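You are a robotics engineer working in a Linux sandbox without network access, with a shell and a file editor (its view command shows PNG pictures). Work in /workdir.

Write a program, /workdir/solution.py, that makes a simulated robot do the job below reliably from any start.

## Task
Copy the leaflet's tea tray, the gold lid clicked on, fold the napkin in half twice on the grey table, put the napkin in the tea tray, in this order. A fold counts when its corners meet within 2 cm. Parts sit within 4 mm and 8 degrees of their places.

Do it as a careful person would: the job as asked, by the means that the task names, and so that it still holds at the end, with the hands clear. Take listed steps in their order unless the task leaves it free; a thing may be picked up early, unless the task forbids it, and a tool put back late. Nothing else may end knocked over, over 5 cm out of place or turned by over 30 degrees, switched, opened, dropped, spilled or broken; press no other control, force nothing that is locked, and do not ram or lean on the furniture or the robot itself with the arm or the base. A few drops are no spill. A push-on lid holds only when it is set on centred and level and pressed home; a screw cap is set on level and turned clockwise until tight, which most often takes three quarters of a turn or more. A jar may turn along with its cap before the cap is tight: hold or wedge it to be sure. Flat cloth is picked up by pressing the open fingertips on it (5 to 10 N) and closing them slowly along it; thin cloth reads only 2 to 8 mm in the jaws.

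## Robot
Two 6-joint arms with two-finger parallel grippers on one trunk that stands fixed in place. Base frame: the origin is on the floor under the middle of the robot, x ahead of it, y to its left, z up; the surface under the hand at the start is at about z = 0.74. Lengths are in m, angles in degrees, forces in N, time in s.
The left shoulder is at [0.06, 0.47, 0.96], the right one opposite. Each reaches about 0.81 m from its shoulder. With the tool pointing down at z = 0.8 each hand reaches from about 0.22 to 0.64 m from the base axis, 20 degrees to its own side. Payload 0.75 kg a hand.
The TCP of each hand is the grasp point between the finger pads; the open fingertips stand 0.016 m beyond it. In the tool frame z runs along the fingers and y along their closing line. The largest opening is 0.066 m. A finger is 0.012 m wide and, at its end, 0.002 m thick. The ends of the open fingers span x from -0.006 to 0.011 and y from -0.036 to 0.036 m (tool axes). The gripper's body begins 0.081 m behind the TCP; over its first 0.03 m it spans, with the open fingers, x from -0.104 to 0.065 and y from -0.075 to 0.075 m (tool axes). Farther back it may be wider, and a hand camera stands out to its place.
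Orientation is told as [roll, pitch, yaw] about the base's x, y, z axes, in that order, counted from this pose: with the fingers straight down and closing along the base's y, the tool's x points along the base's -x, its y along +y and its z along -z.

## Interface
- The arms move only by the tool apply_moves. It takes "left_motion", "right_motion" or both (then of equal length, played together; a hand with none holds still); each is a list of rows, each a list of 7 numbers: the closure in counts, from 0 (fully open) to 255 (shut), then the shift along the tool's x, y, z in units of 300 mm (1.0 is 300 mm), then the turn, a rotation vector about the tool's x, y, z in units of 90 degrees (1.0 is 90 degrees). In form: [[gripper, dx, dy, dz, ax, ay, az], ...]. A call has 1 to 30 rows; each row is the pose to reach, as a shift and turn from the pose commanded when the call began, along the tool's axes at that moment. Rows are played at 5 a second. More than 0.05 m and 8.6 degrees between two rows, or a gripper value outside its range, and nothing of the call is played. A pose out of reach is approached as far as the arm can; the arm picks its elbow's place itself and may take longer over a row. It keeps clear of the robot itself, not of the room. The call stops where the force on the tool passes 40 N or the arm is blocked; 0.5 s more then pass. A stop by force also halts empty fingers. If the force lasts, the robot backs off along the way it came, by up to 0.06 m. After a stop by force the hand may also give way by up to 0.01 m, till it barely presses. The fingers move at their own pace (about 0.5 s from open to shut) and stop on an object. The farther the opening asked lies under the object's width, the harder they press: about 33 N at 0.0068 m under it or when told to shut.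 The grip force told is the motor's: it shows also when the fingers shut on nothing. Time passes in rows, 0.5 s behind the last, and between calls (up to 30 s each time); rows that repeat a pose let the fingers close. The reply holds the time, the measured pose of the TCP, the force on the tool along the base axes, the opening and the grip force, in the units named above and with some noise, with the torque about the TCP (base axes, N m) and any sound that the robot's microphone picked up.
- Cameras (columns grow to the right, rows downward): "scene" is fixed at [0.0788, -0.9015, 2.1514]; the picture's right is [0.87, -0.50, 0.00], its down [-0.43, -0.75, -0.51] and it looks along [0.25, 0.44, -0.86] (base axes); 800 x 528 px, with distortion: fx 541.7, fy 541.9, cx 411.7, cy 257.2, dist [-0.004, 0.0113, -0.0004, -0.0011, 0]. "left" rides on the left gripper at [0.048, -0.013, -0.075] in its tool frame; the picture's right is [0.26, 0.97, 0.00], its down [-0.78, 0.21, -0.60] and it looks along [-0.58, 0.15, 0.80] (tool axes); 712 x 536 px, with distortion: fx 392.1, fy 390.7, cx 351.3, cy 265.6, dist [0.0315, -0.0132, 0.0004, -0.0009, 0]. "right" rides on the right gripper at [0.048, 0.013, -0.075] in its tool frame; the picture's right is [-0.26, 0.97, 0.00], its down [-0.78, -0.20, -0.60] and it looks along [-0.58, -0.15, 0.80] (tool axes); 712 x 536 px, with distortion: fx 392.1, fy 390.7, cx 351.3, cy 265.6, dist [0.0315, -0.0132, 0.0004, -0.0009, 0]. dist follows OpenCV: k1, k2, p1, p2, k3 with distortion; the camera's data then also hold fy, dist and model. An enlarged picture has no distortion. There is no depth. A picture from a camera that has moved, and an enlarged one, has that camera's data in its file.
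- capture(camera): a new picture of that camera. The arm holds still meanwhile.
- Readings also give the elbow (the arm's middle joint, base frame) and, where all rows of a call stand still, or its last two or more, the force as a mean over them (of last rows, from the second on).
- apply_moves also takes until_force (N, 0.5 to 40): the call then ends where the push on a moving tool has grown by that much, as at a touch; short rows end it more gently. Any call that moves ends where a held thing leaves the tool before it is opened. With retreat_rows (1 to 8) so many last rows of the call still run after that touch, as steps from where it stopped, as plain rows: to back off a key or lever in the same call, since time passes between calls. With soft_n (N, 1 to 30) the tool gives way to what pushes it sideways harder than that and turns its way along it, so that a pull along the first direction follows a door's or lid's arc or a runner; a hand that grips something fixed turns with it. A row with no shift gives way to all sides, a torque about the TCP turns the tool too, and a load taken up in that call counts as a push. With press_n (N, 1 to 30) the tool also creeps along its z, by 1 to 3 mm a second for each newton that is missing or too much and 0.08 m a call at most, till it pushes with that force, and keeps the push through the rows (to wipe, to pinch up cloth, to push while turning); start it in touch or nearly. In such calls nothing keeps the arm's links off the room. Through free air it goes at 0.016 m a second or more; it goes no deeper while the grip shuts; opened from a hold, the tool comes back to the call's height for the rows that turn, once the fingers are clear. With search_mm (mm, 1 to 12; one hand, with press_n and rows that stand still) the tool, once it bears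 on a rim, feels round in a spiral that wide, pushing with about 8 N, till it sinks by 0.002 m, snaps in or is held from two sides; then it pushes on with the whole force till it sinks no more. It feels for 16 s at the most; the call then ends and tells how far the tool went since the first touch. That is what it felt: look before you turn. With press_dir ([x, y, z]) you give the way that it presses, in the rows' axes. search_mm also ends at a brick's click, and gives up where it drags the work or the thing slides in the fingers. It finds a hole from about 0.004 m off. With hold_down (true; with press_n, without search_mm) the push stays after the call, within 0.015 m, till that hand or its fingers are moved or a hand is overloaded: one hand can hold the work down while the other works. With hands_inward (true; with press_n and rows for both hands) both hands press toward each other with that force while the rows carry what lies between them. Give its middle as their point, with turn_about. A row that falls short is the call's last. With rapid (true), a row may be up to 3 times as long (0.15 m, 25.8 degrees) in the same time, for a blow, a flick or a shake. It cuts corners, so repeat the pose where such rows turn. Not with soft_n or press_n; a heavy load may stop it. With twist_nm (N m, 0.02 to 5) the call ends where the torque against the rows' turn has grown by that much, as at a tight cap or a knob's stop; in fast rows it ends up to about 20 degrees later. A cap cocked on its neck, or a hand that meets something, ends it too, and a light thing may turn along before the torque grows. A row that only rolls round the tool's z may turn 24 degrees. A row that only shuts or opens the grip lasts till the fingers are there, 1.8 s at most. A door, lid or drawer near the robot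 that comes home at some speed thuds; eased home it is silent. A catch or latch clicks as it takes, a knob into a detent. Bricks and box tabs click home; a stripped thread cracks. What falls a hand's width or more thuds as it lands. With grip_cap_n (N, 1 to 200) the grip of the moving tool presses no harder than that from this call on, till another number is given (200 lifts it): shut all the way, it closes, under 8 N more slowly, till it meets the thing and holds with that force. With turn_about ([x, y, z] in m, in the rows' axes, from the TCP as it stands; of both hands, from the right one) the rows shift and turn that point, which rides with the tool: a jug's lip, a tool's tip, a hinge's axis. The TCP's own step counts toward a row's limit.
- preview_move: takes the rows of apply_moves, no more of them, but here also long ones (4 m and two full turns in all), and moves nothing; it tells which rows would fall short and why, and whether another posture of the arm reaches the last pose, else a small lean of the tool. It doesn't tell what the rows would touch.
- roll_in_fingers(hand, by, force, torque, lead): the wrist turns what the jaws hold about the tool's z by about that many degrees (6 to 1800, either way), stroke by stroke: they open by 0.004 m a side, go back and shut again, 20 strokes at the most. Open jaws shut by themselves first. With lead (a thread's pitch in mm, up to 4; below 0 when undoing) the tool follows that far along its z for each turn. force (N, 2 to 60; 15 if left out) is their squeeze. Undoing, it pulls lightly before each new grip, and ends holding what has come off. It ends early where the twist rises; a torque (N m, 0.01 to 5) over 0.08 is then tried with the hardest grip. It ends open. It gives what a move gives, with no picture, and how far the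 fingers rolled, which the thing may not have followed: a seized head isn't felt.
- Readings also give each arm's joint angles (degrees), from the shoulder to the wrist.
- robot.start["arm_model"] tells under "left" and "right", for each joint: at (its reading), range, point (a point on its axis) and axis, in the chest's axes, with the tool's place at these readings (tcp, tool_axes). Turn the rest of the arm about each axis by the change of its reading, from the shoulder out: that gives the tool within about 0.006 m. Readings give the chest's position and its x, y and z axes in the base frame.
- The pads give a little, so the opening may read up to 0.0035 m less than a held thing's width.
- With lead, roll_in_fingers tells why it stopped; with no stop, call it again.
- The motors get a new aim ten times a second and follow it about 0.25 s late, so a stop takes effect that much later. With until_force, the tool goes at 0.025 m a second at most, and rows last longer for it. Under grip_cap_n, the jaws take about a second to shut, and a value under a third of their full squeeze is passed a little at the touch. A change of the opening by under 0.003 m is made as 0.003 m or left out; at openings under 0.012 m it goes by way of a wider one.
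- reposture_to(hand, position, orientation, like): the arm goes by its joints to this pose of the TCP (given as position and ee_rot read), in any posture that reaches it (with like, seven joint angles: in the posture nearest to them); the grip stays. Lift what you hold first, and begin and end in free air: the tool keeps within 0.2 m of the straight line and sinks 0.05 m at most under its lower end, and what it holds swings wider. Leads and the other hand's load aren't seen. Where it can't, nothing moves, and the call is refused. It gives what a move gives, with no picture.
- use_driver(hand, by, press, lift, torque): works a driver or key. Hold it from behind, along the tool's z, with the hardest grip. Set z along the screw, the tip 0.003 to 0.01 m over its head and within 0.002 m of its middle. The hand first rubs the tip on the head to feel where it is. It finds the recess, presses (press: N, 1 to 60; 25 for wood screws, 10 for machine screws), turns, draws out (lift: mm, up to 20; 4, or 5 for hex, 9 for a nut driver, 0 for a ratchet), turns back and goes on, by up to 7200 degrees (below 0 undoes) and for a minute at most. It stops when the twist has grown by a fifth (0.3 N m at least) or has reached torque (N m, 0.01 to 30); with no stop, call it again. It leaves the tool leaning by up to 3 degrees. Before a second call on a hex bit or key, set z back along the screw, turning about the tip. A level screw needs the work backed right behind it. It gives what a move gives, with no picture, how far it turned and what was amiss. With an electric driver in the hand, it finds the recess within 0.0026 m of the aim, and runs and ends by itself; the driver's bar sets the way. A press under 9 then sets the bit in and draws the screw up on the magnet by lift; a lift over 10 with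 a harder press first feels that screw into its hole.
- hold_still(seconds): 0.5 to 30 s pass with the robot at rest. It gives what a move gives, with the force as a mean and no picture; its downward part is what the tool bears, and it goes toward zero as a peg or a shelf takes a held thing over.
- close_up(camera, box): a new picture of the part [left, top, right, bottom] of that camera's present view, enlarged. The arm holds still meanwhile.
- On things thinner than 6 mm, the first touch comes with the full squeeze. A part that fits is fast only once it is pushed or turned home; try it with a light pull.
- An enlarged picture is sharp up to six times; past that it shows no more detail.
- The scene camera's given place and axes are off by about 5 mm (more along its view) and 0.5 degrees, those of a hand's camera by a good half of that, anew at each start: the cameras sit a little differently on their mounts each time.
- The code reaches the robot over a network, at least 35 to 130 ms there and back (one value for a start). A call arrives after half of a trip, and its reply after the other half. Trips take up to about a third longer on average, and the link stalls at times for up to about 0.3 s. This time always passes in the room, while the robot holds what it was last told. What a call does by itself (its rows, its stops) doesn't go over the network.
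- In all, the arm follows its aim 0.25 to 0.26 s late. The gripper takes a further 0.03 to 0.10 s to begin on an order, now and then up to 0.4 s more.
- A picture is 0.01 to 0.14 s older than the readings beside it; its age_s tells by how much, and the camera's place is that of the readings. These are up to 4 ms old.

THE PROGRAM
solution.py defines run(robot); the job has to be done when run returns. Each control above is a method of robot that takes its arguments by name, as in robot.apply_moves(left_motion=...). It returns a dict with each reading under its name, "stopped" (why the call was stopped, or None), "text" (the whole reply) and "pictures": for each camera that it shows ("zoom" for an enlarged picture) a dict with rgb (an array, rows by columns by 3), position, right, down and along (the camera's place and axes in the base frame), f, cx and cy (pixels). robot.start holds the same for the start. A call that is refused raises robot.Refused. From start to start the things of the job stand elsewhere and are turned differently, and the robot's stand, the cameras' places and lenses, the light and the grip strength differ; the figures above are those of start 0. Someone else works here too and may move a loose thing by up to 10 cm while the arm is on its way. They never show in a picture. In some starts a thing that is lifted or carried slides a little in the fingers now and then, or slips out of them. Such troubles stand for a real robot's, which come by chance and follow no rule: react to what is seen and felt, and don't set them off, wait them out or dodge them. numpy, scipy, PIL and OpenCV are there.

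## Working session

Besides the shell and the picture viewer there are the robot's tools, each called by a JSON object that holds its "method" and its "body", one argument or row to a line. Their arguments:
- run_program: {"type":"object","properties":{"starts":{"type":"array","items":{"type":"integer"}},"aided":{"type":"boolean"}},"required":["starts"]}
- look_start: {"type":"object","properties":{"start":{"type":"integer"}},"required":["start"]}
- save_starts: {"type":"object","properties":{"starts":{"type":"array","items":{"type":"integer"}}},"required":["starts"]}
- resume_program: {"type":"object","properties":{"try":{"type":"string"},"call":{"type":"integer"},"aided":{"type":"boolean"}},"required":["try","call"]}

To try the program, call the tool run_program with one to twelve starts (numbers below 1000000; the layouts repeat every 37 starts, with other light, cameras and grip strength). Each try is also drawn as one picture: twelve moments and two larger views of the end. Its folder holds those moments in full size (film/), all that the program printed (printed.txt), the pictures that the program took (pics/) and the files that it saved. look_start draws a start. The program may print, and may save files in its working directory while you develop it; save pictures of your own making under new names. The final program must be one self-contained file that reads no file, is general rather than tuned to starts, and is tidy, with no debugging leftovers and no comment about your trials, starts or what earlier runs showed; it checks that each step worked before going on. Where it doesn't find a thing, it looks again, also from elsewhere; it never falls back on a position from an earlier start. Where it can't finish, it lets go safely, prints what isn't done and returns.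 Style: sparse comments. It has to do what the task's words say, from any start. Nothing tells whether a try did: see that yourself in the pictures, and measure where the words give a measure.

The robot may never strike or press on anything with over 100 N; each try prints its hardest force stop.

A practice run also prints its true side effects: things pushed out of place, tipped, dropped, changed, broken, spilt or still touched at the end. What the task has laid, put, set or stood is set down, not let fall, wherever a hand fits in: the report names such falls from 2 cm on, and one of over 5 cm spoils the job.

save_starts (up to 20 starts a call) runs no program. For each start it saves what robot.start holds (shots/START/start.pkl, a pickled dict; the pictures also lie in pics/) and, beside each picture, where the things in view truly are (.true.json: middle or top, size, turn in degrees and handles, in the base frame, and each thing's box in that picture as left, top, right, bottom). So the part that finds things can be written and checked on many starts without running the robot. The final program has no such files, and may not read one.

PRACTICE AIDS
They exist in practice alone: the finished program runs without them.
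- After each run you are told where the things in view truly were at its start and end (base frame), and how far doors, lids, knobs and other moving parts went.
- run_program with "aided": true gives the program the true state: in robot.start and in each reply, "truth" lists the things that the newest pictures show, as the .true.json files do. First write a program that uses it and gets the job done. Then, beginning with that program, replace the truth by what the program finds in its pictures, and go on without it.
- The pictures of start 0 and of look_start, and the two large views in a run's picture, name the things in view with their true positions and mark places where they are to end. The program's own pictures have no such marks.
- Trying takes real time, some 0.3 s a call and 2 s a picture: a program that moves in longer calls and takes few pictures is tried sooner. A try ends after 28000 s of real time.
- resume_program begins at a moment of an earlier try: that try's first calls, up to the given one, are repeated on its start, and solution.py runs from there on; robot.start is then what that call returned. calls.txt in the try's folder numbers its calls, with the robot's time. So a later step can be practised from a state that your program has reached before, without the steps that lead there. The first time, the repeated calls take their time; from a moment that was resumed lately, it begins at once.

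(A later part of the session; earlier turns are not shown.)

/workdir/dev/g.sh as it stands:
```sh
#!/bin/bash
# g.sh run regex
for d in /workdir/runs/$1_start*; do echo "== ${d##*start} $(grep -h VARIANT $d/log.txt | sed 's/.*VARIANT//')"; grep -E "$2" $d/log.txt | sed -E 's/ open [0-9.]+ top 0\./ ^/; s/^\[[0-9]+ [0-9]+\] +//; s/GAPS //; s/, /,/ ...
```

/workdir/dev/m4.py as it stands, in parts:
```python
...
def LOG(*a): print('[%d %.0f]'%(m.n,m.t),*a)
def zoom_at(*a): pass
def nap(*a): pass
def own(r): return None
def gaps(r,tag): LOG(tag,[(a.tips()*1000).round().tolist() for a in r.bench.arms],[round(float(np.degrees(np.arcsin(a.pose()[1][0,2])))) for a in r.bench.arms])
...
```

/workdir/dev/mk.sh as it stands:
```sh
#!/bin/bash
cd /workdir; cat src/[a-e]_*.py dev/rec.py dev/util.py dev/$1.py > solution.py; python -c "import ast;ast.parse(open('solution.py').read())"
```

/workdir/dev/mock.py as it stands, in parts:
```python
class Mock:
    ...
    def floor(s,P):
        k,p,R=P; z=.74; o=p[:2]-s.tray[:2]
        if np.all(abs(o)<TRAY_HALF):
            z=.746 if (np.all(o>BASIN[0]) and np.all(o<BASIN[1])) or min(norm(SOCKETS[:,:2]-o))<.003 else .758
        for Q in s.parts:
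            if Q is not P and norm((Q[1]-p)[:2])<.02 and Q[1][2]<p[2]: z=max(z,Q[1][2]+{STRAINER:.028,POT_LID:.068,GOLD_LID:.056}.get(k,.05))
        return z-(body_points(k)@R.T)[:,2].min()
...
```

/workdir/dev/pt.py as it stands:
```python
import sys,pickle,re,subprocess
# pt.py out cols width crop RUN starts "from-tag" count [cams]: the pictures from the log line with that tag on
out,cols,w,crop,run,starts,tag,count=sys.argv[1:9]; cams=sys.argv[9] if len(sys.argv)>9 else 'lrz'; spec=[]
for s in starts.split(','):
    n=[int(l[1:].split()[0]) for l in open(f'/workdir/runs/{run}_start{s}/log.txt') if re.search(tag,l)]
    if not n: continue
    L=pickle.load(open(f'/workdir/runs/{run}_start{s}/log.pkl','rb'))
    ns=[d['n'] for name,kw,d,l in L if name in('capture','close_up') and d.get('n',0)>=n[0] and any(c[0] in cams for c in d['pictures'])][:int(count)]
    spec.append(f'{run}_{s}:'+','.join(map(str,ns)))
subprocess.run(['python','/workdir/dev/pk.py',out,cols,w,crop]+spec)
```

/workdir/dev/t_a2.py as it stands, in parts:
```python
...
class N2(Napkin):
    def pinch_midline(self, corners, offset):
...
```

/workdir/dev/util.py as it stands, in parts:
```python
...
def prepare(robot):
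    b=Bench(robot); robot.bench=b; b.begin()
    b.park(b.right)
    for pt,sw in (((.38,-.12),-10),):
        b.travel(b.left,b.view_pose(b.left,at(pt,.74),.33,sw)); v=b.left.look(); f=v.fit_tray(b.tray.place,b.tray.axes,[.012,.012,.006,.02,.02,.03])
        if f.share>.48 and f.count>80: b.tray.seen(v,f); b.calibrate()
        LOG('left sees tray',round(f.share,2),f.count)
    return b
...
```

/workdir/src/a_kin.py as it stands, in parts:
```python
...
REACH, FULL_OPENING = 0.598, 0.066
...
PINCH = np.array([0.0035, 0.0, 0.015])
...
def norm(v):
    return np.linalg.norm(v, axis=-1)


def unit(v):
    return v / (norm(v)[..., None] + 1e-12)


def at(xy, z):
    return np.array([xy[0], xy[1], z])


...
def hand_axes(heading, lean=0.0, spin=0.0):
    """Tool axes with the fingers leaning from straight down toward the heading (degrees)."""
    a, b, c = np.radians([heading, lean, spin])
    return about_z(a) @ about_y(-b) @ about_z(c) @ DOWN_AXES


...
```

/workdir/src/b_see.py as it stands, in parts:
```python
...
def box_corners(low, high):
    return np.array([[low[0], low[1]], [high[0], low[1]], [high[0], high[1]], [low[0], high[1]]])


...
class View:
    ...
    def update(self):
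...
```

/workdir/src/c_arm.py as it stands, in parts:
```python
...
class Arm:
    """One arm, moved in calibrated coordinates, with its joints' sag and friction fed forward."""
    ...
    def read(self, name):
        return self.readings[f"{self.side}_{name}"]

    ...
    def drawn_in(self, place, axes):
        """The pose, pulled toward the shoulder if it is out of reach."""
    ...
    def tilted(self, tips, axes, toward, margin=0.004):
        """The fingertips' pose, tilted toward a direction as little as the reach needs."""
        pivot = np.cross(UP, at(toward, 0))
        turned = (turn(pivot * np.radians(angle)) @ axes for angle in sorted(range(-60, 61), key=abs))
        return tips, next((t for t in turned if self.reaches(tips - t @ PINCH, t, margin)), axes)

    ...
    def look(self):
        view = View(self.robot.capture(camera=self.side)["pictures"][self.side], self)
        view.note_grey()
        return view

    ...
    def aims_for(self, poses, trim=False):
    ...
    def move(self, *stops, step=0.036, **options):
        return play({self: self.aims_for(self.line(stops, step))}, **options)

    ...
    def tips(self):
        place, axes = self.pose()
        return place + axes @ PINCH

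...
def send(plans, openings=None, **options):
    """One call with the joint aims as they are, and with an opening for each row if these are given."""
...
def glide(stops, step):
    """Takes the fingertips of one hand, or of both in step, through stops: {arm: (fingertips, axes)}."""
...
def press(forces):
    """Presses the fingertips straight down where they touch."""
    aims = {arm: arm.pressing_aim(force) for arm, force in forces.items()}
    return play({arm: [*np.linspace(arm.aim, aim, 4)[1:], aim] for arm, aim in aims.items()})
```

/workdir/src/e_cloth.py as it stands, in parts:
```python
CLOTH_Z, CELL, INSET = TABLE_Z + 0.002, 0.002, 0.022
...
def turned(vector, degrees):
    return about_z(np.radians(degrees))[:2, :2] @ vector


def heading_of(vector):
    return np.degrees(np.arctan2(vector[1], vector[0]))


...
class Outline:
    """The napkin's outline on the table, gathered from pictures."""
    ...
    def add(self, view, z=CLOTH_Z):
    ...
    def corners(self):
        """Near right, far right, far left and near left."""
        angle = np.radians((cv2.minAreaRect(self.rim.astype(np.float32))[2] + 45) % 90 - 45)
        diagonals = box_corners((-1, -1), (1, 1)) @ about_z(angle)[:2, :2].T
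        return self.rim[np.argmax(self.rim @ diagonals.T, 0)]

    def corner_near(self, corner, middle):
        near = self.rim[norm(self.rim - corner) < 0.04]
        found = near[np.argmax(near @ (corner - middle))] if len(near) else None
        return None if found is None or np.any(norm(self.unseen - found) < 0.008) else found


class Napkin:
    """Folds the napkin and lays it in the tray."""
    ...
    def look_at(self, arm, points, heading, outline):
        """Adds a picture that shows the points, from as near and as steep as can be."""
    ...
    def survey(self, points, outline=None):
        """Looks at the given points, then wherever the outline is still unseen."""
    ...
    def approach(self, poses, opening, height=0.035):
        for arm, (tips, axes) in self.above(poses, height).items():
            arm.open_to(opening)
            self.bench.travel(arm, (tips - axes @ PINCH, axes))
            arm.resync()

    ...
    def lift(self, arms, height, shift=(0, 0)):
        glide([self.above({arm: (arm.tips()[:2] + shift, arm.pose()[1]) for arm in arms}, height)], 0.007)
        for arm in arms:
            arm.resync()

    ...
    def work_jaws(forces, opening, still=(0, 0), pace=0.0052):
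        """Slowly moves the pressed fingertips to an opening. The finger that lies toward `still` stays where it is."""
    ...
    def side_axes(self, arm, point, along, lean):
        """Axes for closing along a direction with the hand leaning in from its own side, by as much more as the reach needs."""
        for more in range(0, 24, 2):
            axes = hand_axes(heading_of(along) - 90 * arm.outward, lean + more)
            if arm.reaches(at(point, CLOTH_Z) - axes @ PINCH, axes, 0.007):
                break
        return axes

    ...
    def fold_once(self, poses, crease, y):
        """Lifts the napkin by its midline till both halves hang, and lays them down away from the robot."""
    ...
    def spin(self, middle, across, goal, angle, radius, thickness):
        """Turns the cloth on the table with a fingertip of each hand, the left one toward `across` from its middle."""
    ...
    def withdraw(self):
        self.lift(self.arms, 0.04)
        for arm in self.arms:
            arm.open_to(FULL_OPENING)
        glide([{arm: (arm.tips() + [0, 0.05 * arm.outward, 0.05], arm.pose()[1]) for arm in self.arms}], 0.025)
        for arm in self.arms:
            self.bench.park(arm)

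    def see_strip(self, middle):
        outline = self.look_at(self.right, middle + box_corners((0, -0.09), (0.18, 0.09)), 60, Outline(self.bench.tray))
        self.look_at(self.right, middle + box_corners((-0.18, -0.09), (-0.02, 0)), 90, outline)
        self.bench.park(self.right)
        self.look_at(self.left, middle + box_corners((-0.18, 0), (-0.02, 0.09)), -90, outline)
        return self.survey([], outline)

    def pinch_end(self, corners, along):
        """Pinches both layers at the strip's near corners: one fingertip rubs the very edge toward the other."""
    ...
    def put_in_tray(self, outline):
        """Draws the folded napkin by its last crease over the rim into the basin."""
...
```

```bash
cd /workdir; cat dev/t_u.py | cut -c1-260; for d in runs/018_start*; do echo "== $d"; grep -E "PINCH|FOLD|GAPS|hang|unpinched \[" $d/log.txt | cut -c1-170 | tail -7; done
```

```text
# e, opening, release ; two-layer trials: e, opening, force, roll, rollto
VARIANT={49:((.022,.05,'press'),[(.022,.05,7,0,0),(.022,.05,14,0,0),(.022,.06,20,0,0)]),
 86:((.022,.046,'press'),[(.022,.05,14,0,0),(.022,.06,7,0,0),(.01,.05,20,0,0)]),
 123:((.014,.05,'press'),[(-.005,.055,10,2.5,5),(-.005,.055,10,2.5,5),(-.005,.055,7,2.5,0)]),
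 160:((.03,.05,'press'),[(.022,.06,10,0,0),(.022,.05,4,0,0),(.022,.066,14,0,0)]),
 197:((.008,.05,'press'),[(.008,.05,7,0,0),(.008,.05,14,0,0),(.008,.06,10,0,0)]),
 234:((.022,.05,'drop'),[(.022,.05,20,0,0),(.022,.05,10,0,0),(.022,.05,4,0,0)]),
 271:((.008,.05,'drop'),[(-.005,.06,10,2.5,5),(-.005,.05,14,2.5,5),(.008,.05,10,0,0)]),
 12:((.022,.055,'press'),[(.022,.055,10,0,0),(.022,.055,10,0,0),(.022,.055,10,0,0)])}
def main(robot):
    b=prepare(robot); N=Napkin(b); R,L=b.right,b.left
    (e,op,mode),tries=VARIANT[which12(robot)]
    c=N.survey([(.45,.1),(.45,-.1)]).corners(); LOG('corners',(c*1000).round().tolist()); nap(robot,'truth')
    u=unit(c[1]+c[2]-c[0]-c[3]); v=np.array([-u[1],u[0]]); hd=np.degrees(np.arctan2(u[1],u[0]))
    arms=[R,L]; S={R:1,L:-1}; C={R:c[0],L:c[3]}; E={}
    AX={a:hand_axes(hd+S[a]*90,12) for a in arms}
    b.park(L); b.park(R)
    def see():
        for a in arms:
            f=N.see_corner(a,C[a],-u-S[a]*v); LOG('corner close',f is not None and ((f-C[a])*1000).round())
            if f is not None: C[a]=f
            E[a]=C[a]+S[a]*.02*v
    for a in arms: a.open_to(.066); b.travel(a,(at(C[a]+.03*u+S[a]*.01*v,.80)-AX[a]@PINCH,AX[a])); a.resync()
    see(); T=pinch4(robot,E,AX,u,e,op,7); g=e+op
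    half=norm(T[L]-T[R])/2; y0=.1
    go(arms,[{a:(at(T[a]+.02*u,.74+.13),AX[a]) for a in arms}],.015)
    AX={a:hand_axes(S[a]*90,12) for a in arms}
    T,u=zlay(robot,N,arms,{R:-half,L:half},AX,np.array([.31,y0]),np.array([1.,0]),g,'fold 1'); v=np.array([-u[1],u[0]])
    unpinch(robot,T,AX,u,op+.003,5,mode)
    C={a:T[a]-g*u-S[a]*.02*v for a in arms}
    for k,t in enumerate(tries+[None]):
        go(arms,[{a:(at(C[a]+.04*u+S[a]*.01*v,.81),AX[a]) for a in arms}],.025)
        see(); gaps(robot,'FOLD' if k==0 else 'after'); zoom_at(robot,(.39,y0,.75),.15)
        if t is None: break
        e,op,force,roll,rollto=t
        T=pinch4(robot,E,AX,u,e,op,force,roll,rollto)
        unpinch(robot,{a:E[a]+u*(e+op) for a in arms},AX,u,op+.003,min(force,8))
    b.park(L); b.park(R)
== runs/018_start12
[95 139] PINCH left e 22 roll 0.0+0 op 55 F 10 | d 69 z 743 roll -0.0 | open 0.0032 [[-17, 14, -21]]
[102 148]   unpinched [[316, 245, 743], [311, -57, 751], [355, -94, 741], [243, 201, 741]] 0.41 0.779 {}
[108 154] after GAPS [[-80, -46, -3], [43, -38, -22], [-16, -310, 20], [107, -302, 1]] open 0.41 top 0.769
[118 168] PINCH right e 22 roll 0.0+0 op 55 F 10 | d 71 z 743 roll 0.8 | open 0.0023 [[-33, -10, -16], [-29, -46, -62]]
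[119 168] PINCH left e 22 roll 0.0+0 op 55 F 10 | d 75 z 743 roll 0.3 | open 0.0032 [[-11, 15, 13]]
[126 177]   unpinched [[342, 249, 760], [311, -52, 748], [346, -97, 748], [233, 189, 740]] 0.41 0.771 {}
[132 182] after GAPS [[-96, -54, -16], [38, -41, -3], [-25, -304, -4], [109, -291, 9]] open 0.42 top 0.776
== runs/018_start123
[96 141] PINCH left e -5 roll 2.5+5 op 55 F 10 | d 46 z 743 roll 7.5 | open 0.0022 [[1, -4, 12], [-73, 12, -61]]
[103 150]   unpinched [[346, 249, 755], [314, -65, 742], [270, -82, 741], [253, 243, 741]] 0.56 0.76 {}
[109 155] after GAPS [[-92, -6, -14], [-44, -17, -1], [-37, -317, -13], [11, -328, 0]] open 0.55 top 0.759
[117 167] PINCH right e -5 roll 2.5+0 op 55 F 7 | d 42 z 743 roll 2.5 | open 0.002 [[-6, -19, -2], [-84, -26, -60]]
[118 167] PINCH left e -5 roll 2.5+0 op 55 F 7 | d 43 z 743 roll 2.1 | open 0.0022 [[4, 17, 24], [-18, 1, -61]]
[125 176]   unpinched [[353, 261, 741], [313, -65, 741], [257, -71, 741], [301, 242, 741]] 0.52 0.769 {}
[131 180] after GAPS [[-38, -14, -5], [-57, -7, -1], [-26, -326, -4], [-45, -319, 0]] open 0.53 top 0.762
== runs/018_start160
[88 134] after GAPS [[-22, -67, 2], [214, -60, 1], [-95, -52, -11], [141, -45, -12]] open 0.31 top 0.785
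[99 149] PINCH right e 22 roll 0.0+0 op 50 F 4 | d 76 z 741 roll 0.5 | open 0.0 []
[100 149] PINCH left e 22 roll 0.0+0 op 50 F 4 | d 70 z 744 roll -0.3 | open 0.0032 [[0, 6, -3], [-62, -44, -50]]
[107 157]   unpinched [[344, 247, 741], [238, 205, 741], [445, 116, 741], [294, 177, 760]] 0.31 0.787 {}
[113 162] after GAPS [[-47, -72, 18], [209, -85, 0], [-104, -46, -1], [152, -59, -19]] open 0.32 top 0.788
[123 176] PINCH right e 22 roll 0.0+0 op 66 F 14 | d 81 z 741 roll 0.1 | open 0.0 []
[124 176] PINCH left e 22 roll 0.0+0 op 66 F 14 | d 82 z 743 roll 0.3 | open 0.0036 [[1, 8, 0], [-101, 6, -60], [-57, -49, -26]]
== runs/018_start197
[93 135] PINCH left e 8 roll 0.0+0 op 50 F 14 | d 56 z 743 roll 0.6 | open 0.0025 [[6, 38, -1], [-11, 0, -17]]
[100 144]   unpinched [[354, 252, 746], [316, -65, 743], [288, -70, 741], [287, 223, 741]] 0.44 0.771 {}
[106 149] after GAPS [[-46, -20, 0], [-22, -3, -4], [-30, -332, 4], [-6, -315, 0]] open 0.47 top 0.767
[116 163] PINCH right e 8 roll 0.0+0 op 60 F 10 | d 66 z 743 roll 1.0 | open 0.0105 [[-22, -25, -12], [-22, -39, -42]]
[117 163] PINCH left e 8 roll 0.0+0 op 60 F 10 | d 67 z 743 roll -0.0 | open 0.0031 [[15, 26, 28], [-9, 18, -15]]
[124 172]   unpinched [[337, 252, 741], [312, -68, 744], [314, -76, 741], [294, 240, 741]] 0.42 0.771 {}
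[130 177] after GAPS [[-41, -10, 2], [6, -5, -5], [-32, -325, 5], [15, -320, -2]] open 0.45 top 0.769
== runs/018_start234
[95 130] PINCH left e 22 roll 0.0+0 op 50 F 10 | d 73 z 743 roll 0.4 | open 0.0024 [[-26, 33, -2]]
[102 138]   unpinched [[313, 255, 741], [402, -45, 744], [336, -79, 741], [249, 206, 741]] 0.47 0.773 {}
[108 143] after GAPS [[-59, -46, 0], [-57, -33, -17], [84, -298, 17], [86, -285, 0]] open 0.49 top 0.771
[116 156] PINCH right e 22 roll 0.0+0 op 50 F 4 | d 63 z 742 roll -0.3 | open 0.0022 [[68, 0, -28], [-6, -38, -2]]
[117 156] PINCH left e 22 roll 0.0+0 op 50 F 4 | d 64 z 743 roll -0.2 | open 0.0029 [[-24, 24, -14], [-62, -16, -61]]
[124 164]   unpinched [[297, 240, 749], [428, -50, 759], [343, -86, 741], [311, 207, 741]] 0.35 0.776 {}
[130 169] after GAPS [[13, -32, -7], [-83, -37, -19], [125, -290, 12], [29, -295, 0]] open 0.36 top 0.773
== runs/018_start271
[99 137] PINCH left e -5 roll 2.5+5 op 50 F 14 | d 28 z 743 roll 3.1 | open 0.0028 [[4, 32, 17], [1, 19, 0]]
[106 146]   unpinched [[330, 264, 764], [361, -57, 743], [339, -68, 740], [324, 253, 747]] 0.43 0.764 {}
[112 151] after GAPS [[-8, -11, -10], [-17, -15, -2], [46, -319, -8], [37, -323, 0]] open 0.46 top 0.76
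[121 164] PINCH right e 8 roll 0.0+0 op 50 F 10 | d 50 z 742 roll 0.2 | open 0.0022 [[-2, -11, 1], [-29, -35, 5]]
[122 164] PINCH left e 8 roll 0.0+0 op 50 F 10 | d 62 z 744 roll 1.7 | open 0.0017 [[-23, 36, -5]]
[129 173]   unpinched [[289, 251, 741], [379, -65, 742], [337, -83, 755], [236, 214, 742]] 0.48 0.769 {}
[135 178] after GAPS [[-54, -38, -3], [-42, -22, 8], [88, -318, 4], [100, -302, 15]] open 0.49 top 0.766
== runs/018_start49
[94 140] PINCH left e 22 roll 0.0+0 op 50 F 14 | d 73 z 745 roll 0.4 | open 0.0024 [[-6, 32, -5], [-95, 33, -60]]
[101 148]   unpinched [[332, 263, 745], [348, -59, 741], [262, -65, 741], [264, 256, 741]] 0.5 0.767 {}
[107 153] after GAPS [[-55, -3, -4], [-89, -7, -1], [24, -327, -3], [-10, -331, 0]] open 0.51 top 0.767
[119 170] PINCH right e 22 roll 0.0+0 op 60 F 20 | d 80 z 749 roll 2.2 | open 0.0022 [[9, -18, -33]]
[120 170] PINCH left e 22 roll 0.0+0 op 60 F 20 | d 80 z 745 roll 0.6 | open 0.0037 [[-12, 13, 9], [-71, 48, -60]]
[127 179]   unpinched [[344, 260, 754], [346, -56, 741], [256, -39, 741], [299, 278, 741]] 0.47 0.765 {}
[133 184] after GAPS [[-44, 16, -10], [-91, 17, -1], [-2, -323, -9], [-49, -322, 0]] open 0.48 top 0.764
== runs/018_start86
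[98 144] PINCH left e 22 roll 0.0+0 op 60 F 7 | d 74 z 744 roll -0.2 | open 0.0034 [[-12, 21, -7], [-16, 28, -24]]
[105 153]   unpinched [[307, 242, 748], [331, -37, 754], [414, -70, 740], [291, 242, 741]] 0.33 0.784 {}
[111 159] after GAPS [[-17, -5, -5], [82, -32, -13], [24, -282, 8], [123, -309, 0]] open 0.35 top 0.781
[122 175] PINCH right e 10 roll 0.0+0 op 50 F 20 | d 65 z 743 roll 2.9 | open 0.0031 [[-45, 1, -61], [-19, -31, -44]]
[123 175] PINCH left e 10 roll 0.0+0 op 50 F 20 | d 62 z 743 roll 1.1 | open 0.0082 [[-4, 23, 0], [-7, 24, -13]]
[130 184]   unpinched [[303, 243, 741], [355, -19, 741], [409, -76, 740], [287, 222, 742]] 0.3 0.782 {}
[136 189] after GAPS [[-5, -22, 0], [57, -53, 0], [52, -269, 0], [114, -300, 0]] open 0.31 top 0.78
```

```bash
cd /workdir; for r in 019 020 021 022 023 024 025 026 027 028 029; do f=runs/${r}_start12/solution.py; echo "=== $r"; awk '/^def main\(robot\)/{p=1} p' $f | grep -vE "^\s*(LOG|zoom_at|nap\(|gaps\()" | cut -c1-190 | sed -n 5,26p; done | head -230 | cut -c1-170 > /tmp/hist.txt; wc /tmp/hist.txt; sed -n 1,95p /tmp/hist.txt
```

```text
  230   930 17887 /tmp/hist.txt
=== 019
    u=unit(c[1]+c[2]-c[0]-c[3]); v=np.array([-u[1],u[0]]); hd=np.degrees(np.arctan2(u[1],u[0]))
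    arms=[R,L]; S={R:1,L:-1}; C={R:c[:2],L:c[2:]}; P={}
    AX={a:hand_axes(hd+S[a]*90,14) for a in arms}
    b.park(L); b.park(R)
    for a in arms: P[a]=refine(outline_from(b,a,C[a],hd+S[a]*90),C[a],c.mean(0)).mean(0)+S[a]*inset*v
    T=mpinch(robot,P,AX,op,force); half=norm(T[L]-T[R])/2; y0=.046; xe=.32
    go(arms,[{a:(at(T[a],.83),AX[a]) for a in arms}],.012)
    for a in arms: a.look(); say(a,'  half')
    go(arms,[{a:tilted(a,at(T[a],.74+HANG+.03),AX[a],X) for a in arms}],.012)
    lay(robot,arms,{a:np.array([xe,y0-S[a]*half]) for a in arms},{a:hand_axes(S[a]*90,14) for a in arms},X,slack,tilt,'1')
    b.park(R); b.park(L); mid=np.array([xe+.07,y0]); zoom_at(robot,at(mid,.75),.16); gaps(robot,'FOLD 1'); nap(robot,'  ')
    o=outline_from(b,R,mid+box_corners((-.086,-.172),(.086,-.02)),30); b.park(R); outline_from(b,L,mid+box_corners((-.086,-.02),(.086,.172)),0,o)
    c=o.corners(); LOG('corners',(c*1000).round().tolist(),'unseen',len(o.unseen))
    v=unit(c[2]+c[3]-c[0]-c[1]); u=np.array([v[1],-v[0]]); hd=np.degrees(np.arctan2(u[1],u[0]))
    P={R:(c[0]+c[3])/2+u*(inset-.002),L:(c[1]+c[2])/2-u*inset}
    if norm(P[R]-mid)>.12 or norm(P[R]-P[L])<.095: return
    lean={R:35,L:8}; AX={a:hand_axes(hd,lean[a]) for a in arms}
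    for a in (L,R): b.travel(a,(at(P[a],.80)-AX[a]@PINCH,AX[a])); a.resync()
    T=mpinch(robot,P,AX,op,force,CLOTH_Z+.003); half=norm(T[L]-T[R])/2; mid=(T[L]+T[R])/2
    go(arms,[{a:(at(T[a],.83),AX[a]) for a in arms}],.012)
    for a in arms: a.look(); say(a,'  half')
    spin=lambda t:{a:(at(np.array([.385,.04])+np.array([.03,-.04])*t/90,.74+HANG+.025)+about_z(np.radians(t))@[-S[a]*half,0,0],hand_axes(t,40-t/12 if a is R else 15-t/3))
=== 020
    u=unit(c[1]+c[2]-c[0]-c[3]); v=np.array([-u[1],u[0]]); hd=np.degrees(np.arctan2(u[1],u[0]))
    arms=[R,L]; S={R:1,L:-1}; C={R:c[:2],L:c[2:]}; P={}
    AX={a:hand_axes(hd+S[a]*90,14) for a in arms}
    b.park(L); b.park(R)
    for a in arms: P[a]=refine(outline_from(b,a,C[a],hd+S[a]*90),C[a],c.mean(0)).mean(0)+S[a]*inset*v
    T=mpinch(robot,P,AX,op,force); half=norm(T[L]-T[R])/2; y0=.07; xe=.32
    go(arms,[{a:(at(T[a],.83),AX[a]) for a in arms}],.012)
    for a in arms: a.look(); say(a,'  half')
    go(arms,[{a:tilted(a,at(T[a],.74+HANG+.03),AX[a],X) for a in arms}],.012)
    lay(robot,arms,{a:np.array([xe,y0-S[a]*half]) for a in arms},{a:hand_axes(S[a]*90,14) for a in arms},X,slack,tilt,'1')
    b.park(R); b.park(L); mid=np.array([xe+.07,y0]); zoom_at(robot,at(mid,.75),.16); gaps(robot,'FOLD 1'); nap(robot,'  ')
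    o=outline_from(b,R,mid+box_corners((-.086,-.172),(.086,-.02)),30); b.park(R); outline_from(b,L,mid+box_corners((-.086,-.02),(.086,.172)),0,o)
    c=o.corners(); LOG('corners',(c*1000).round().tolist(),'unseen',len(o.unseen))
    v=unit(c[2]+c[3]-c[0]-c[1]); u=np.array([v[1],-v[0]]); hd=np.degrees(np.arctan2(u[1],u[0]))
    P={R:(c[0]+c[3])/2+u*(inset-.002),L:(c[1]+c[2])/2-u*inset}
    if norm(P[R]-mid)>.12 or norm(P[R]-P[L])<.095: return
    lean={R:35,L:8}; AX={a:hand_axes(hd,lean[a]) for a in arms}
    w=about_z(np.radians(70))[:2,0]; back=np.array([w[1],-w[0]]); E=np.array([.33,.09])
    if hands==2:
        for a in (L,R): b.travel(a,(at(P[a],.80)-AX[a]@PINCH,AX[a])); a.resync()
        T=mpinch(robot,P,AX,op,force,CLOTH_Z+.003); half=norm(T[L]-T[R])/2; mid=(T[L]+T[R])/2
        go(arms,[{a:(at(T[a],.83),AX[a]) for a in arms}],.012)
=== 021
    u=unit(c[1]+c[2]-c[0]-c[3]); v=np.array([-u[1],u[0]]); hd=np.degrees(np.arctan2(u[1],u[0]))
    arms=[R,L]; S={R:1,L:-1}; C={R:c[:2],L:c[2:]}; P={}
    AX={a:hand_axes(hd+S[a]*90,14) for a in arms}
    b.park(L); b.park(R)
    for a in arms: P[a]=refine(outline_from(b,a,C[a],hd+S[a]*90),C[a],c.mean(0)).mean(0)+S[a]*.015*v
    T=mpinch(robot,P,AX,.053,force); half=norm(T[L]-T[R])/2; y0=.07; xe=.325
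    go(arms,[{a:tilted(a,at(T[a],.74+HANG+.03),AX[a],X) for a in arms}],.012)
    lay(robot,arms,{a:np.array([xe,y0-S[a]*half]) for a in arms},{a:hand_axes(S[a]*90,14) for a in arms},X,.035,8,'1')
    b.park(R); b.park(L); mid=np.array([xe+.07,y0]); zoom_at(robot,at(mid,.75),.16); gaps(robot,'FOLD 1'); nap(robot,'  ')
    o=outline_from(b,R,mid+box_corners((-.086,-.172),(.086,-.02)),30); b.park(R); outline_from(b,L,mid+box_corners((-.086,-.02),(.086,.172)),0,o)
    c=o.corners(); LOG('corners',(c*1000).round().tolist(),'unseen',len(o.unseen))
    v=unit(c[2]+c[3]-c[0]-c[1]); u=np.array([v[1],-v[0]]); hd=np.degrees(np.arctan2(u[1],u[0]))
    m=(c[1]+c[2])/2; band=(o.rim[abs((o.rim-m)@v)<.03]-m)@u; far=np.median(band[band>-.08]); near=np.median(band[band<-.08]); LOG('  edges',far,near)
    P={R:m+u*(near+.012),L:m+u*(far-.018)}
    if norm(P[R]-mid)>.12 or norm(P[R]-P[L])<.115: return
    lean={R:30,L:10}; AX={a:hand_axes(hd,lean[a]) for a in arms}
    for a in (L,R): b.travel(a,(at(P[a],.80)-AX[a]@PINCH,AX[a])); a.resync()
    T=mpinch(robot,P,AX,op2,force,CLOTH_Z+.008); half=norm(T[L]-T[R])/2; mid=(T[L]+T[R])/2; dz=0
    go(arms,[{a:(at(T[a],.785),AX[a]) for a in arms}],.012)
    for a in arms: a.look(); say(a,'  half')
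    if regrip:
        L.set_opening(.05); go([L],[{L:(at(T[L],.752),AX[L])}],.008); L.look(); shut(robot,[L],.05); L.look(); say(L,'  regripped'); gaps(robot,'2 regripped')
=== 022
    k0=own(robot)
    for trial in range(7):
        force=rng.choice([5,11,18,27]); lean=rng.choice([0,0,8,-4]); inset=rng.choice([.008,.016,.025,.034]); ninset=rng.choice([.012,.023]); op=rng.choice([.046,.054,.06
        k=own(robot); d=np.zeros(2) if k is None else (k-k0)[:,:2].mean(0)
        P={R:near+d+u*ninset,L:far+d-u*inset}; AX={R:hand_axes(hd,35),L:hand_axes(hd,lean)}
        for a in arms: a.open_to(op)
        if not trial:
            for a in (L,R): b.travel(a,(at(P[a],.80)-AX[a]@PINCH,AX[a])); a.resync()
        go(arms,[{a:(at(P[a],CLOTH_Z+.025),AX[a]) for a in arms},{a:(at(P[a],CLOTH_Z+.012),AX[a]) for a in arms}],.015)
        for a in arms: a.settle(at(P[a],CLOTH_Z+.011)-AX[a]@PINCH,AX[a],.0012,2)
        go(arms,[{a:(at(P[a],CLOTH_Z+.002),AX[a]) for a in arms}],.003)
        aim={a:a.pressing_aim(force if a is L else min(force,11)) for a in arms}
        r=play({a:list(np.linspace(a.aim,aim[a],4)[1:])+[aim[a]] for a in arms})
        L.look(); k1=own(robot); t1=tips(L); F=L.read('wrist_force')[2]; roll=np.degrees(L.pose()[1][2,1])
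        r2=jaws(robot,arms,np.r_[np.linspace(op,op-.03,steps+1)[1:],op-.03])
        L.look(); k2=own(robot); t2=tips(L); ops=[a.read('opening') for a in arms]
        r3=jaws(robot,arms,np.r_[np.linspace(op-.03,op,steps+1)[1:],op])
        go(arms,[{a:(at(tips(a),CLOTH_Z+.025),AX[a]) for a in arms}],.008)
        for a in arms: a.resync()
        L.look(); k3=own(robot)
        if k1 is not None:
            m=((k2-k1)[:,:2]*1000).round().astype(int); e=((k3-k1)[:,:2]*1000).round().astype(int)
=== 023
    depth=rng.choice([.028,.04]); lift=rng.choice([.04,.055]); op=.0655
    near,far,u,v,hd=fold1(robot,b)
```

```bash
cd /workdir; python dev/pt.py dev/n048.jpg 5 390 200,60,480,270 032 12,49,86,123,160,197,234,271,308,345 "PINCH 2" 1 l; dev/g.sh 032 "pressed left|PINCH 2|rel" 120 | grep -v "^rel" | head -50; grep -h "rel" runs/032_start*/log.txt | grep -v VARIANT | awk 'NR%3==1' | cut -c1-90
```

```text
10
== 12  {'op': 0.044, 'e': 0.0015, 'F': 7, 'tilt': 0, 'rel': 0.066, 'sweep': 0}
VARIANT {'op': 0.044,'e': 0.0015,'F': 7,'tilt': 0,'rel': 0.066,'sweep': 0}
pressed left seen 0.6 roll 0.2
PINCH 2 [0.0041,0.0017] behind 0.16 1
== 123  {'op': 0.047, 'e': 0.0015, 'F': 7, 'tilt': 0, 'rel': 0.02, 'sweep': 0.03}
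VARIANT {'op': 0.047,'e': 0.0015,'F': 7,'tilt': 0,'rel': 0.02,'sweep': 0.03}
pressed left seen 1.4 roll 0.4
PINCH 2 [0.002,0.0073] behind 0.44 1
pressed left seen 2.6 roll 0.6
PINCH 2 [0.0034,0.0071] behind 0 1
== 160  {'op': 0.044, 'e': 0.0015, 'F': 7, 'tilt': 20, 'rel': 0.066, 'sweep': 0}
VARIANT {'op': 0.044,'e': 0.0015,'F': 7,'tilt': 20,'rel': 0.066,'sweep': 0}
pressed left seen -0.2 roll 0.5
PINCH 2 [0.0022,0.0022] behind 0.12 1
== 197  {'op': 0.047, 'e': 0.0015, 'F': 7, 'tilt': 20, 'rel': 0.066, 'sweep': 0}
VARIANT {'op': 0.047,'e': 0.0015,'F': 7,'tilt': 20,'rel': 0.066,'sweep': 0}
pressed left seen 1.4 roll 0.5
PINCH 2 [0.0062,0.0071] behind 0.12 1
== 234  {'op': 0.044, 'e': 0.0015, 'F': 7, 'tilt': 0, 'rel': 0.02, 'sweep': 0.03}
VARIANT {'op': 0.044,'e': 0.0015,'F': 7,'tilt': 0,'rel': 0.02,'sweep': 0.03}
pressed left seen 1 roll 0.6
PINCH 2 [0.0055,0.006] behind 0 1
== 271  {'op': 0.047, 'e': 0.0015, 'F': 7, 'tilt': 20, 'rel': 0.02, 'sweep': 0.03}
VARIANT {'op': 0.047,'e': 0.0015,'F': 7,'tilt': 20,'rel': 0.02,'sweep': 0.03}
pressed left seen 2.6 roll 0.6
PINCH 2 [0.0042,0.005] behind 0.12 1
== 308  {'op': 0.044, 'e': 0.0015, 'F': 7, 'tilt': 20, 'rel': 0.066, 'sweep': 0}
VARIANT {'op': 0.044,'e': 0.0015,'F': 7,'tilt': 20,'rel': 0.066,'sweep': 0}
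pressed left seen 1.8 roll 0.5
PINCH 2 [0.0054,0.0068] behind 0 1
== 345  {'op': 0.047, 'e': 0.0015, 'F': 7, 'tilt': 0, 'rel': 0.066, 'sweep': 0}
VARIANT {'op': 0.047,'e': 0.0015,'F': 7,'tilt': 0,'rel': 0.066,'sweep': 0}
pressed left seen 0.6 roll 0.4
PINCH 2 [0.0029,0.008] behind 0 1
== 49  {'op': 0.047, 'e': 0.0015, 'F': 7, 'tilt': 20, 'rel': 0.066, 'sweep': 0}
VARIANT {'op': 0.047,'e': 0.0015,'F': 7,'tilt': 20,'rel': 0.066,'sweep': 0}
pressed left seen 1 roll 0.4
PINCH 2 [0.0026,0.0068] behind 0 1
== 86  {'op': 0.044, 'e': 0.0015, 'F': 7, 'tilt': 20, 'rel': 0.02, 'sweep': 0.03}
VARIANT {'op': 0.044,'e': 0.0015,'F': 7,'tilt': 20,'rel': 0.02,'sweep': 0.03}
pressed left seen 0.6 roll 0.7
PINCH 2 [0.0041,0.0017] behind 0 1
[82 165]   rel [[-1.0, 6.0, -1.0], [-1.0, 6.0, -2.0]] [0.0041, 0.0017]
[82 174]   rel [[-4.0, 14.0, -1.0], [-33.0, 9.0, -3.0]] [0.002, 0.0073]
[105 208]   rel [[-3.0, 6.0, 11.0], [-6.0, 17.0, -1.0]] [0.0029, 0.0043]
[91 192]   rel [[0.0, 12.0, 5.0], [-6.0, 20.0, -5.0]] [0.0022, 0.0018]
[89 177]   rel [[2.0, 14.0, 4.0], [-1.0, 11.0, -5.0]] [0.0025, 0.0019]
[90 173]   rel [[3.0, 9.0, 30.0], [1.0, 8.0, -4.0]] [0.0024, 0.0019]
[90 186]   rel [[1.0, 15.0, 4.0], [-96.0, -103.0, 7.0]] [0.002, 0.0025]
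[90 182]   rel [[3.0, 16.0, 1.0], [-142.0, -127.0, -15.0]] [0.0018, 0.0018]
[95 201]   rel [[-1.0, 11.0, 4.0], [0.0, 8.0, -7.0]] [0.0027, 0.003]
[101 195]   rel [[1.0, 8.0, -2.0], [1.0, 8.0, -5.0]] [0.0024, 0.002]
[88 178]   rel [[5.0, 12.0, 6.0], [-0.0, 11.0, -3.0]] [0.0031, 0.0017]
```

View /workdir/dev/n048.jpg

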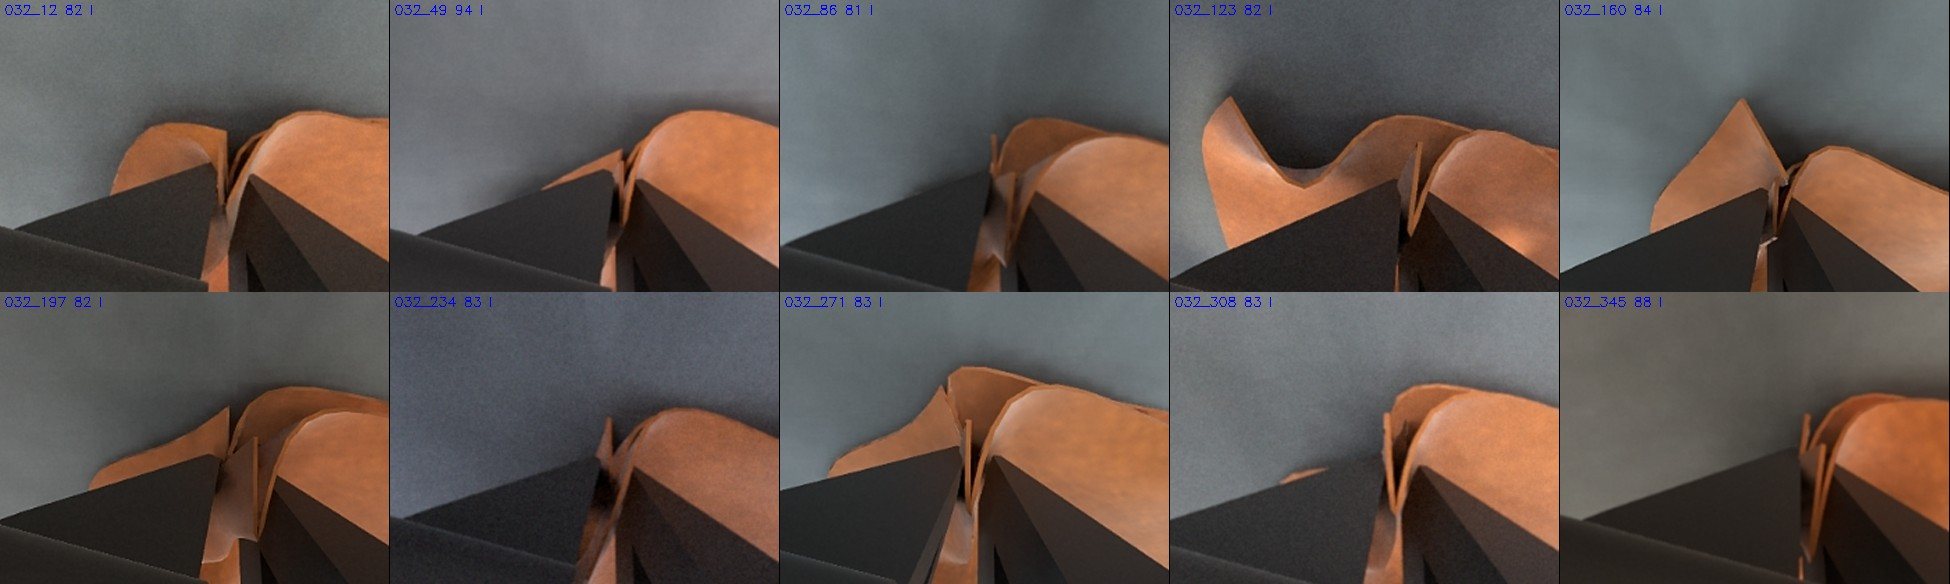

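```bash
cd /workdir; cat > dev/t_b2.py <<'EOF'
SC={12: (-0.3769, 1.0848), 49: (0.3934, -0.9767), 86: (-0.6427, 0.8131), 123: (0.0127, -1.225), 160: (-0.4568, 0.7088), 197: (0.0865, -1.0333), 234: (0.0844, -0.0973), 271: (0.0328, 0.0136), 308: (0.1175, -0.895), 345: (0.2874, -0.9891)}
V={}
class N3(Napkin):
    def rush(self, pose, way, step=0.04):
        run = np.r_[0, np.cumsum(norm(np.diff(way, axis=0)))]
        marks = np.r_[np.linspace(0, run[-1] - 0.012, 1 + int(np.ceil((run[-1] - 0.012) / step)))[1:], run[-1] - 0.003, run[-1]]
        stops = [pose(np.interp(s, run, way[:, 0]), np.interp(s, run, way[:, 1])) for s in marks]
        send({arm: arm.aims_for([arm.drawn_in(tips - axes @ PINCH, axes) for tips, axes in (stop[arm] for stop in stops)]) for arm in self.arms}, rapid=True)

    def low_corner(self, arm, expected, middle):
        outline = Outline(self.bench.tray); outline.add(arm.look())
        return outline.corner_near(expected, middle)

    def fold_back(self, corners):
        along = unit(corners[1] + corners[2] - corners[0] - corners[3])
        self.pinch_end(corners, along)
        taken = V['e'] + V['op']; length = 0.347 - taken
        width = norm(self.left.tips() - self.right.tips())
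        self.lift(self.arms, 0.004); send({arm: [arm.aim] * 3 for arm in self.arms})
        LOG('  unloaded', [a.read('opening') for a in self.arms], 'width', round(width * 1000))
        centre, across, slack = (self.left.tips() + self.right.tips())[:2] / 2, turned(along, 90), V['slack']
        def hold(centre, along, height, slack=slack):
            return {arm: arm.tilted(at(centre + arm.outward * (width - slack) / 2 * turned(along, 90), self.floor[arm] + height), hand_axes(heading_of(along) - 90 * arm.outward, 26), along) for arm in self.arms}
        glide([hold(centre, along, 0.02), hold(centre, along, 0.06)], 0.007)
        self.left.look(); REL(self.left)
        y, x0 = 0.012, 0.265
        def pose(ahead, height): return hold(np.array([x0 + ahead, y]), X, height)
        glide([hold(centre, along, 0.18), pose(0, length + 0.015)], 0.014)
        self.left.look(); self.right.look(); GAPS('2 hang'); REL(self.left); NAP()
        glide([pose(0, length + 0.01)], 0.01)
        self.rush(pose, np.array([(0, length + 0.01), (0.085, length - 0.004), (0.125, length - 0.033), (0.17, length - 0.083), (0.245, length - 0.175)]))
        self.left.look(); GAPS('2 crest'); NAP()
        glide([pose(0.17, length - 0.2)], 0.015)
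        self.left.look(); self.right.look()
        glide([pose(0.07 + taken + 0.015, 0.055)], 0.012)
        middle = np.array([x0 + 0.14, y])
        low = {arm: np.array([x0 + 0.055, y + arm.outward * (width / 2 + 0.019)]) for arm in self.arms}
        for arm in self.arms:
            seen = self.low_corner(arm, low[arm], middle)
            LOG('  low', arm.side, None if seen is None else ((seen - low[arm]) * 1000).round().tolist())
            low[arm] = low[arm] if seen is None else seen
        NAP()
        across = unit(low[self.left] - low[self.right] + 0.172 * Y); along = turned(across, -90)
        goal = low[self.left] - (INSET + width / 2) * across + taken * along
        glide([hold(goal + 0.003 * along, along, 0.028, 0), hold(goal, along, 0.008, 0)], 0.007)
        self.left.look(); GAPS('2 laid'); REL(self.left)
        if V['press']:
            glide([hold(goal, along, 0.003, 0)], 0.003)
            forces = dict.fromkeys(self.arms, 3); press(forces)
            self.work_jaws(forces, V['op'] + 0.006, along)
        else:
            self.work_jaws(dict.fromkeys(self.arms, 0), V['op'] + 0.006, along, 0.008)
        self.left.look(); GAPS('2 opened')
        self.withdraw()
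        return low[self.left] + 0.088 * along - 0.086 * across, along

    def twirl(self, middle, along, goal):
        arm, start = self.right, heading_of(along) + 90
        def pose(share, height):
            point = middle + share * (goal - middle)
            return {arm: (at(point, self.floor[arm] + height), self.side_axes(arm, point, turned(X, start * (1 - share) - 90), 20))}
        self.approach({arm: (middle, pose(0, 0)[arm][1])}, FULL_OPENING)
        glide([pose(0, 0.01)], 0.012)
        glide([pose(0, -V['deep'])], 0.004)
        LOG('  twirl force', arm.read('wrist_force'), round(arm.tips()[2], 4))
        glide([pose(share, -V['deep']) for share in np.arange(1, 17) / 16], 0.016)
        LOG('  twirl force', arm.read('wrist_force'), round(arm.tips()[2], 4), ((arm.tips()[:2] - goal) * 1000).round())
        self.lift([arm], 0.04)

def main(robot):
    global GAPS,REL,NAP
    def NAP(): nap(robot,'  nap')
    def GAPS(tag): gaps(robot,tag)
    def REL(a):
        if own(robot) is not None: LOG('  rel',[((x-a.tips())*1000).round().tolist() for x in own(robot)[1:3]],[x.read('opening') for x in robot.bench.arms])
    p=robot.start['pictures'].get('scene',{'position':[0,0]})['position'][:2]; k=min(range(10),key=lambda i:norm(np.subtract(p,list(SC.values())[i])))
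    V.update(F=7,slack=.006,press=k%2,deep=[.003,.007][k//2%2],**[dict(e=.0015,op=.045),dict(e=.005,op=.054),dict(e=.002,op=.062)][k%3]); LOG('VARIANT',V)
    b=prepare(robot); N=N3(b); R,L=b.right,b.left
    c=N.survey([(.45,.1),(.45,-.1)]).corners(); LOG('corners',(c*1000).round().tolist())
    N.fold_once(N.pinch_midline(c),.48,.078); N.withdraw(); mid=np.array([.41,.078]); c=np.array([.435,.01])
    N.spin(mid,Y,c,-95,.10,.001); zoom_at(robot,at(c,.75),.16); gaps(robot,'SPUN')
    k=N.see_strip(c).corners(); LOG('corners',(k*1000).round().tolist()); nap(robot,'  ')
    c,d=N.fold_back(k); zoom_at(robot,at(c,.75),.11); gaps(robot,'FOLD 2'); nap(robot,'  ')
    mid=np.array([b.tray.place[0]-.043,-.005]); N.twirl(c,d,mid)
    o=N.look_at(R,mid+box_corners((-.1,-.1),(.1,.1)),30,Outline(b.tray)); LOG('corners',(o.corners()*1000).round().tolist(),'unseen',len(o.unseen)); zoom_at(robot,at(mid,.75),.11); gaps(robot,'SPUN 2')
    N.put_in_tray(o); R.move((R.pose()[0]+[0,-.1,.15],R.pose()[1])); R.look(); zoom_at(robot,b.tray.place+[-.043,0,.01],.12); gaps(robot,'END'); nap(robot,'  ')
EOF
cat dev/m4.py; python dev/m4.py 49 t_b2 2>&1 | tail -30
```

```text
exec(open('/workdir/dev/lab.py').read()); exec(open('/workdir/dev/mock.py').read()); exec(open('/workdir/dev/util.py').read())
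for f in ('c_arm','d_job','e_cloth'): exec(compile(open(f'/workdir/src/{f}.py').read(),f,'exec'))
exec(compile(open('/workdir/dev/%s.py'%sys.argv[2]).read(),sys.argv[2],'exec'))
m=Mock(int(sys.argv[1])); t0=time.time()
def LOG(*a): print('[%d %.0f]'%(m.n,m.t),*a)
def zoom_at(*a): pass
def nap(*a): pass
def own(r): return None
def gaps(r,tag): LOG(tag,[(a.tips()*1000).round().tolist() for a in r.bench.arms],[round(float(np.degrees(np.arcsin(a.pose()[1][0,2])))) for a in r.bench.arms])
_grip=m.grip
def grip(h,g): _grip(h,g); m.op[h]=max(m.op[h],.002)
m.grip=grip
def rect(c,hx,hy): m.nap=np.c_[np.array(c)+box_corners([-hx,-hy],[hx,hy]),[.741]*4]
def wrap(name,after):
    f=getattr(Napkin,name)
    def g(s,*a,**k): r=f(s,*a,**k); after(*a); return r
    setattr(Napkin,name,g)
wrap('spin',lambda c,d,g,a,*k:rect(g,.1715 if k[0]>.08 else .086,.086))
_di=Arm.drawn_in
def di(s,p,ax):
    q=_di(s,p,ax)
    if norm(q[0]-p)>.002: print('DRAWN IN',s.side,m.n,(p*1000).round(),round(norm(q[0]-p)*1000))
    return q
Arm.drawn_in=di
main(m)
print('real',time.time()-t0,'sim',m.t,'calls',m.n)
[79 188]   pressed left seen 3.4 roll -0.9
[80 188]   pressed right seen None roll -1.1
[80 188] 2 pressed [[291.0, 80.0, 742.0], [290.0, -67.0, 743.0]] [-1, -1]
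[82 194] PINCH 2 [0.002, 0.002] behind 1.0 1.0
[87 208]   edge left [ 0.2 -0.2]
[88 208]   edge right [0.2 0. ]
[94 218]   pressed left seen 1.0 roll -0.9
[95 218]   pressed right seen -2.2 roll -1.1
[102 230]   pressed left seen 3.4 roll -0.9
[103 230]   pressed right seen None roll -1.1
[103 230] 2 pressed [[291.0, 79.0, 742.0], [290.0, -67.0, 743.0]] [-1, -1]
[105 237] PINCH 2 [0.002, 0.002] behind 1.0 1.0
[110 250]   edge left [-0.2  0.2]
[111 250]   edge right [-0.2 -0. ]
[117 260]   pressed left seen 1.0 roll -0.9
[118 260]   pressed right seen -2.2 roll -1.1
[125 273]   pressed left seen 3.4 roll -0.9
[126 273]   pressed right seen None roll -1.1
[126 273] 2 pressed [[291.0, 80.0, 742.0], [290.0, -67.0, 743.0]] [-1, -1]
[128 280] PINCH 2 [0.002, 0.002] behind 1.0 1.0
Traceback (most recent call last):
  File "/workdir/dev/m4.py", line 25, in <module>
    main(m)
    ~~~~^^^
  File "t_b2", line 83, in main
  File "t_b2", line 16, in fold_back
    def g(s,*a,**k): r=f(s,*a,**k); after(*a); return r
        ^^^^^^^^^^^^^^^^^^^^^^^^^^^^^^
  File "e_cloth", line 279, in pinch_end
Trouble: the napkin's end could not be pinched
```

```bash
cd /workdir; python - <<'EOF'
s=open('dev/m4.py').read()
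s=s.replace("_di=Arm.drawn_in","""_pe=Napkin.pinch_end
def pe(s,*a):
    global orange
    o=orange; orange=lambda v,c:-np.ones(c.shape[:-1]) if c.shape[:2]==(5,5) else o(v,c)
    try: return _pe(s,*a)
    finally: orange=o
Napkin.pinch_end=pe
_di=Arm.drawn_in""")
open('dev/m4.py','w').write(s)
EOF
python dev/m4.py 49 t_b2 2>&1 | tail -28
```

```text
[61 158] corners [[264.0, -76.0], [602.0, -74.0], [600.0, 96.0], [264.0, 96.0]]
[64 165]   edge left [-3.4  1. ]
[65 165]   edge right [-1.8 -0. ]
[71 175]   pressed left seen 1.0 roll -0.9
[72 175]   pressed right seen -2.6 roll -1.1
[79 188]   pressed left seen 3.4 roll -0.9
[80 188]   pressed right seen None roll -1.1
[80 188] 2 pressed [[291.0, 80.0, 742.0], [290.0, -67.0, 743.0]] [-1, -1]
[82 194] PINCH 2 [0.002, 0.002] behind 0.0 1.0
[84 199]   unloaded [0.002, 0.002] width 153
[89 214] 2 hang [[265.0, 85.0, 1042.0], [265.0, -61.0, 1042.0]] [0, 0]
[92 222] 2 crest [[510.0, 85.0, 852.0], [510.0, -61.0, 852.0]] [0, 0]
[97 230]   low left None
[98 230]   low right None
[100 235] 2 laid [[379.0, 85.0, 747.0], [379.0, -67.0, 747.0]] [0, 0]
[104 248] 2 opened [[350.0, 87.0, 742.0], [349.0, -69.0, 742.0]] [0, 0]
[108 262] FOLD 2 [[417.0, 331.0, 935.0], [417.0, -331.0, 935.0]] [0, 0]
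[111 270]   twirl force [0, 0, 0] 0.7416
[113 278]   twirl force [0, 0, 0] 0.7413 [-0. -2.]
[116 283] corners [[260.0, -74.0], [600.0, -72.0], [598.0, 96.0], [274.0, 96.0]] unseen 88
[116 283] SPUN 2 [[417.0, 331.0, 935.0], [266.0, 1.0, 1033.0]] [0, 6]
[122 291] 3 pressed [[417.0, 331.0, 935.0], [426.0, -67.0, 742.0]] [0, 19]
[123 294] PINCH 3 0.002
[124 294] 3 pinched [[417.0, 331.0, 935.0], [426.0, -43.0, 741.0]] [0, 19]
[128 301] 3 rim [[417.0, 331.0, 935.0], [395.0, -194.0, 785.0]] [0, 8]
[130 306] 3 laid [[417.0, 331.0, 935.0], [396.0, -349.0, 760.0]] [0, 8]
[134 312] END [[417.0, 331.0, 935.0], [396.0, -499.0, 970.0]] [0, 8]
real 12.249055862426758 sim 312.20000000000005 calls 134
```

```bash
cd /workdir; dev/mk.sh t_b2
```

```text
(no output)
```

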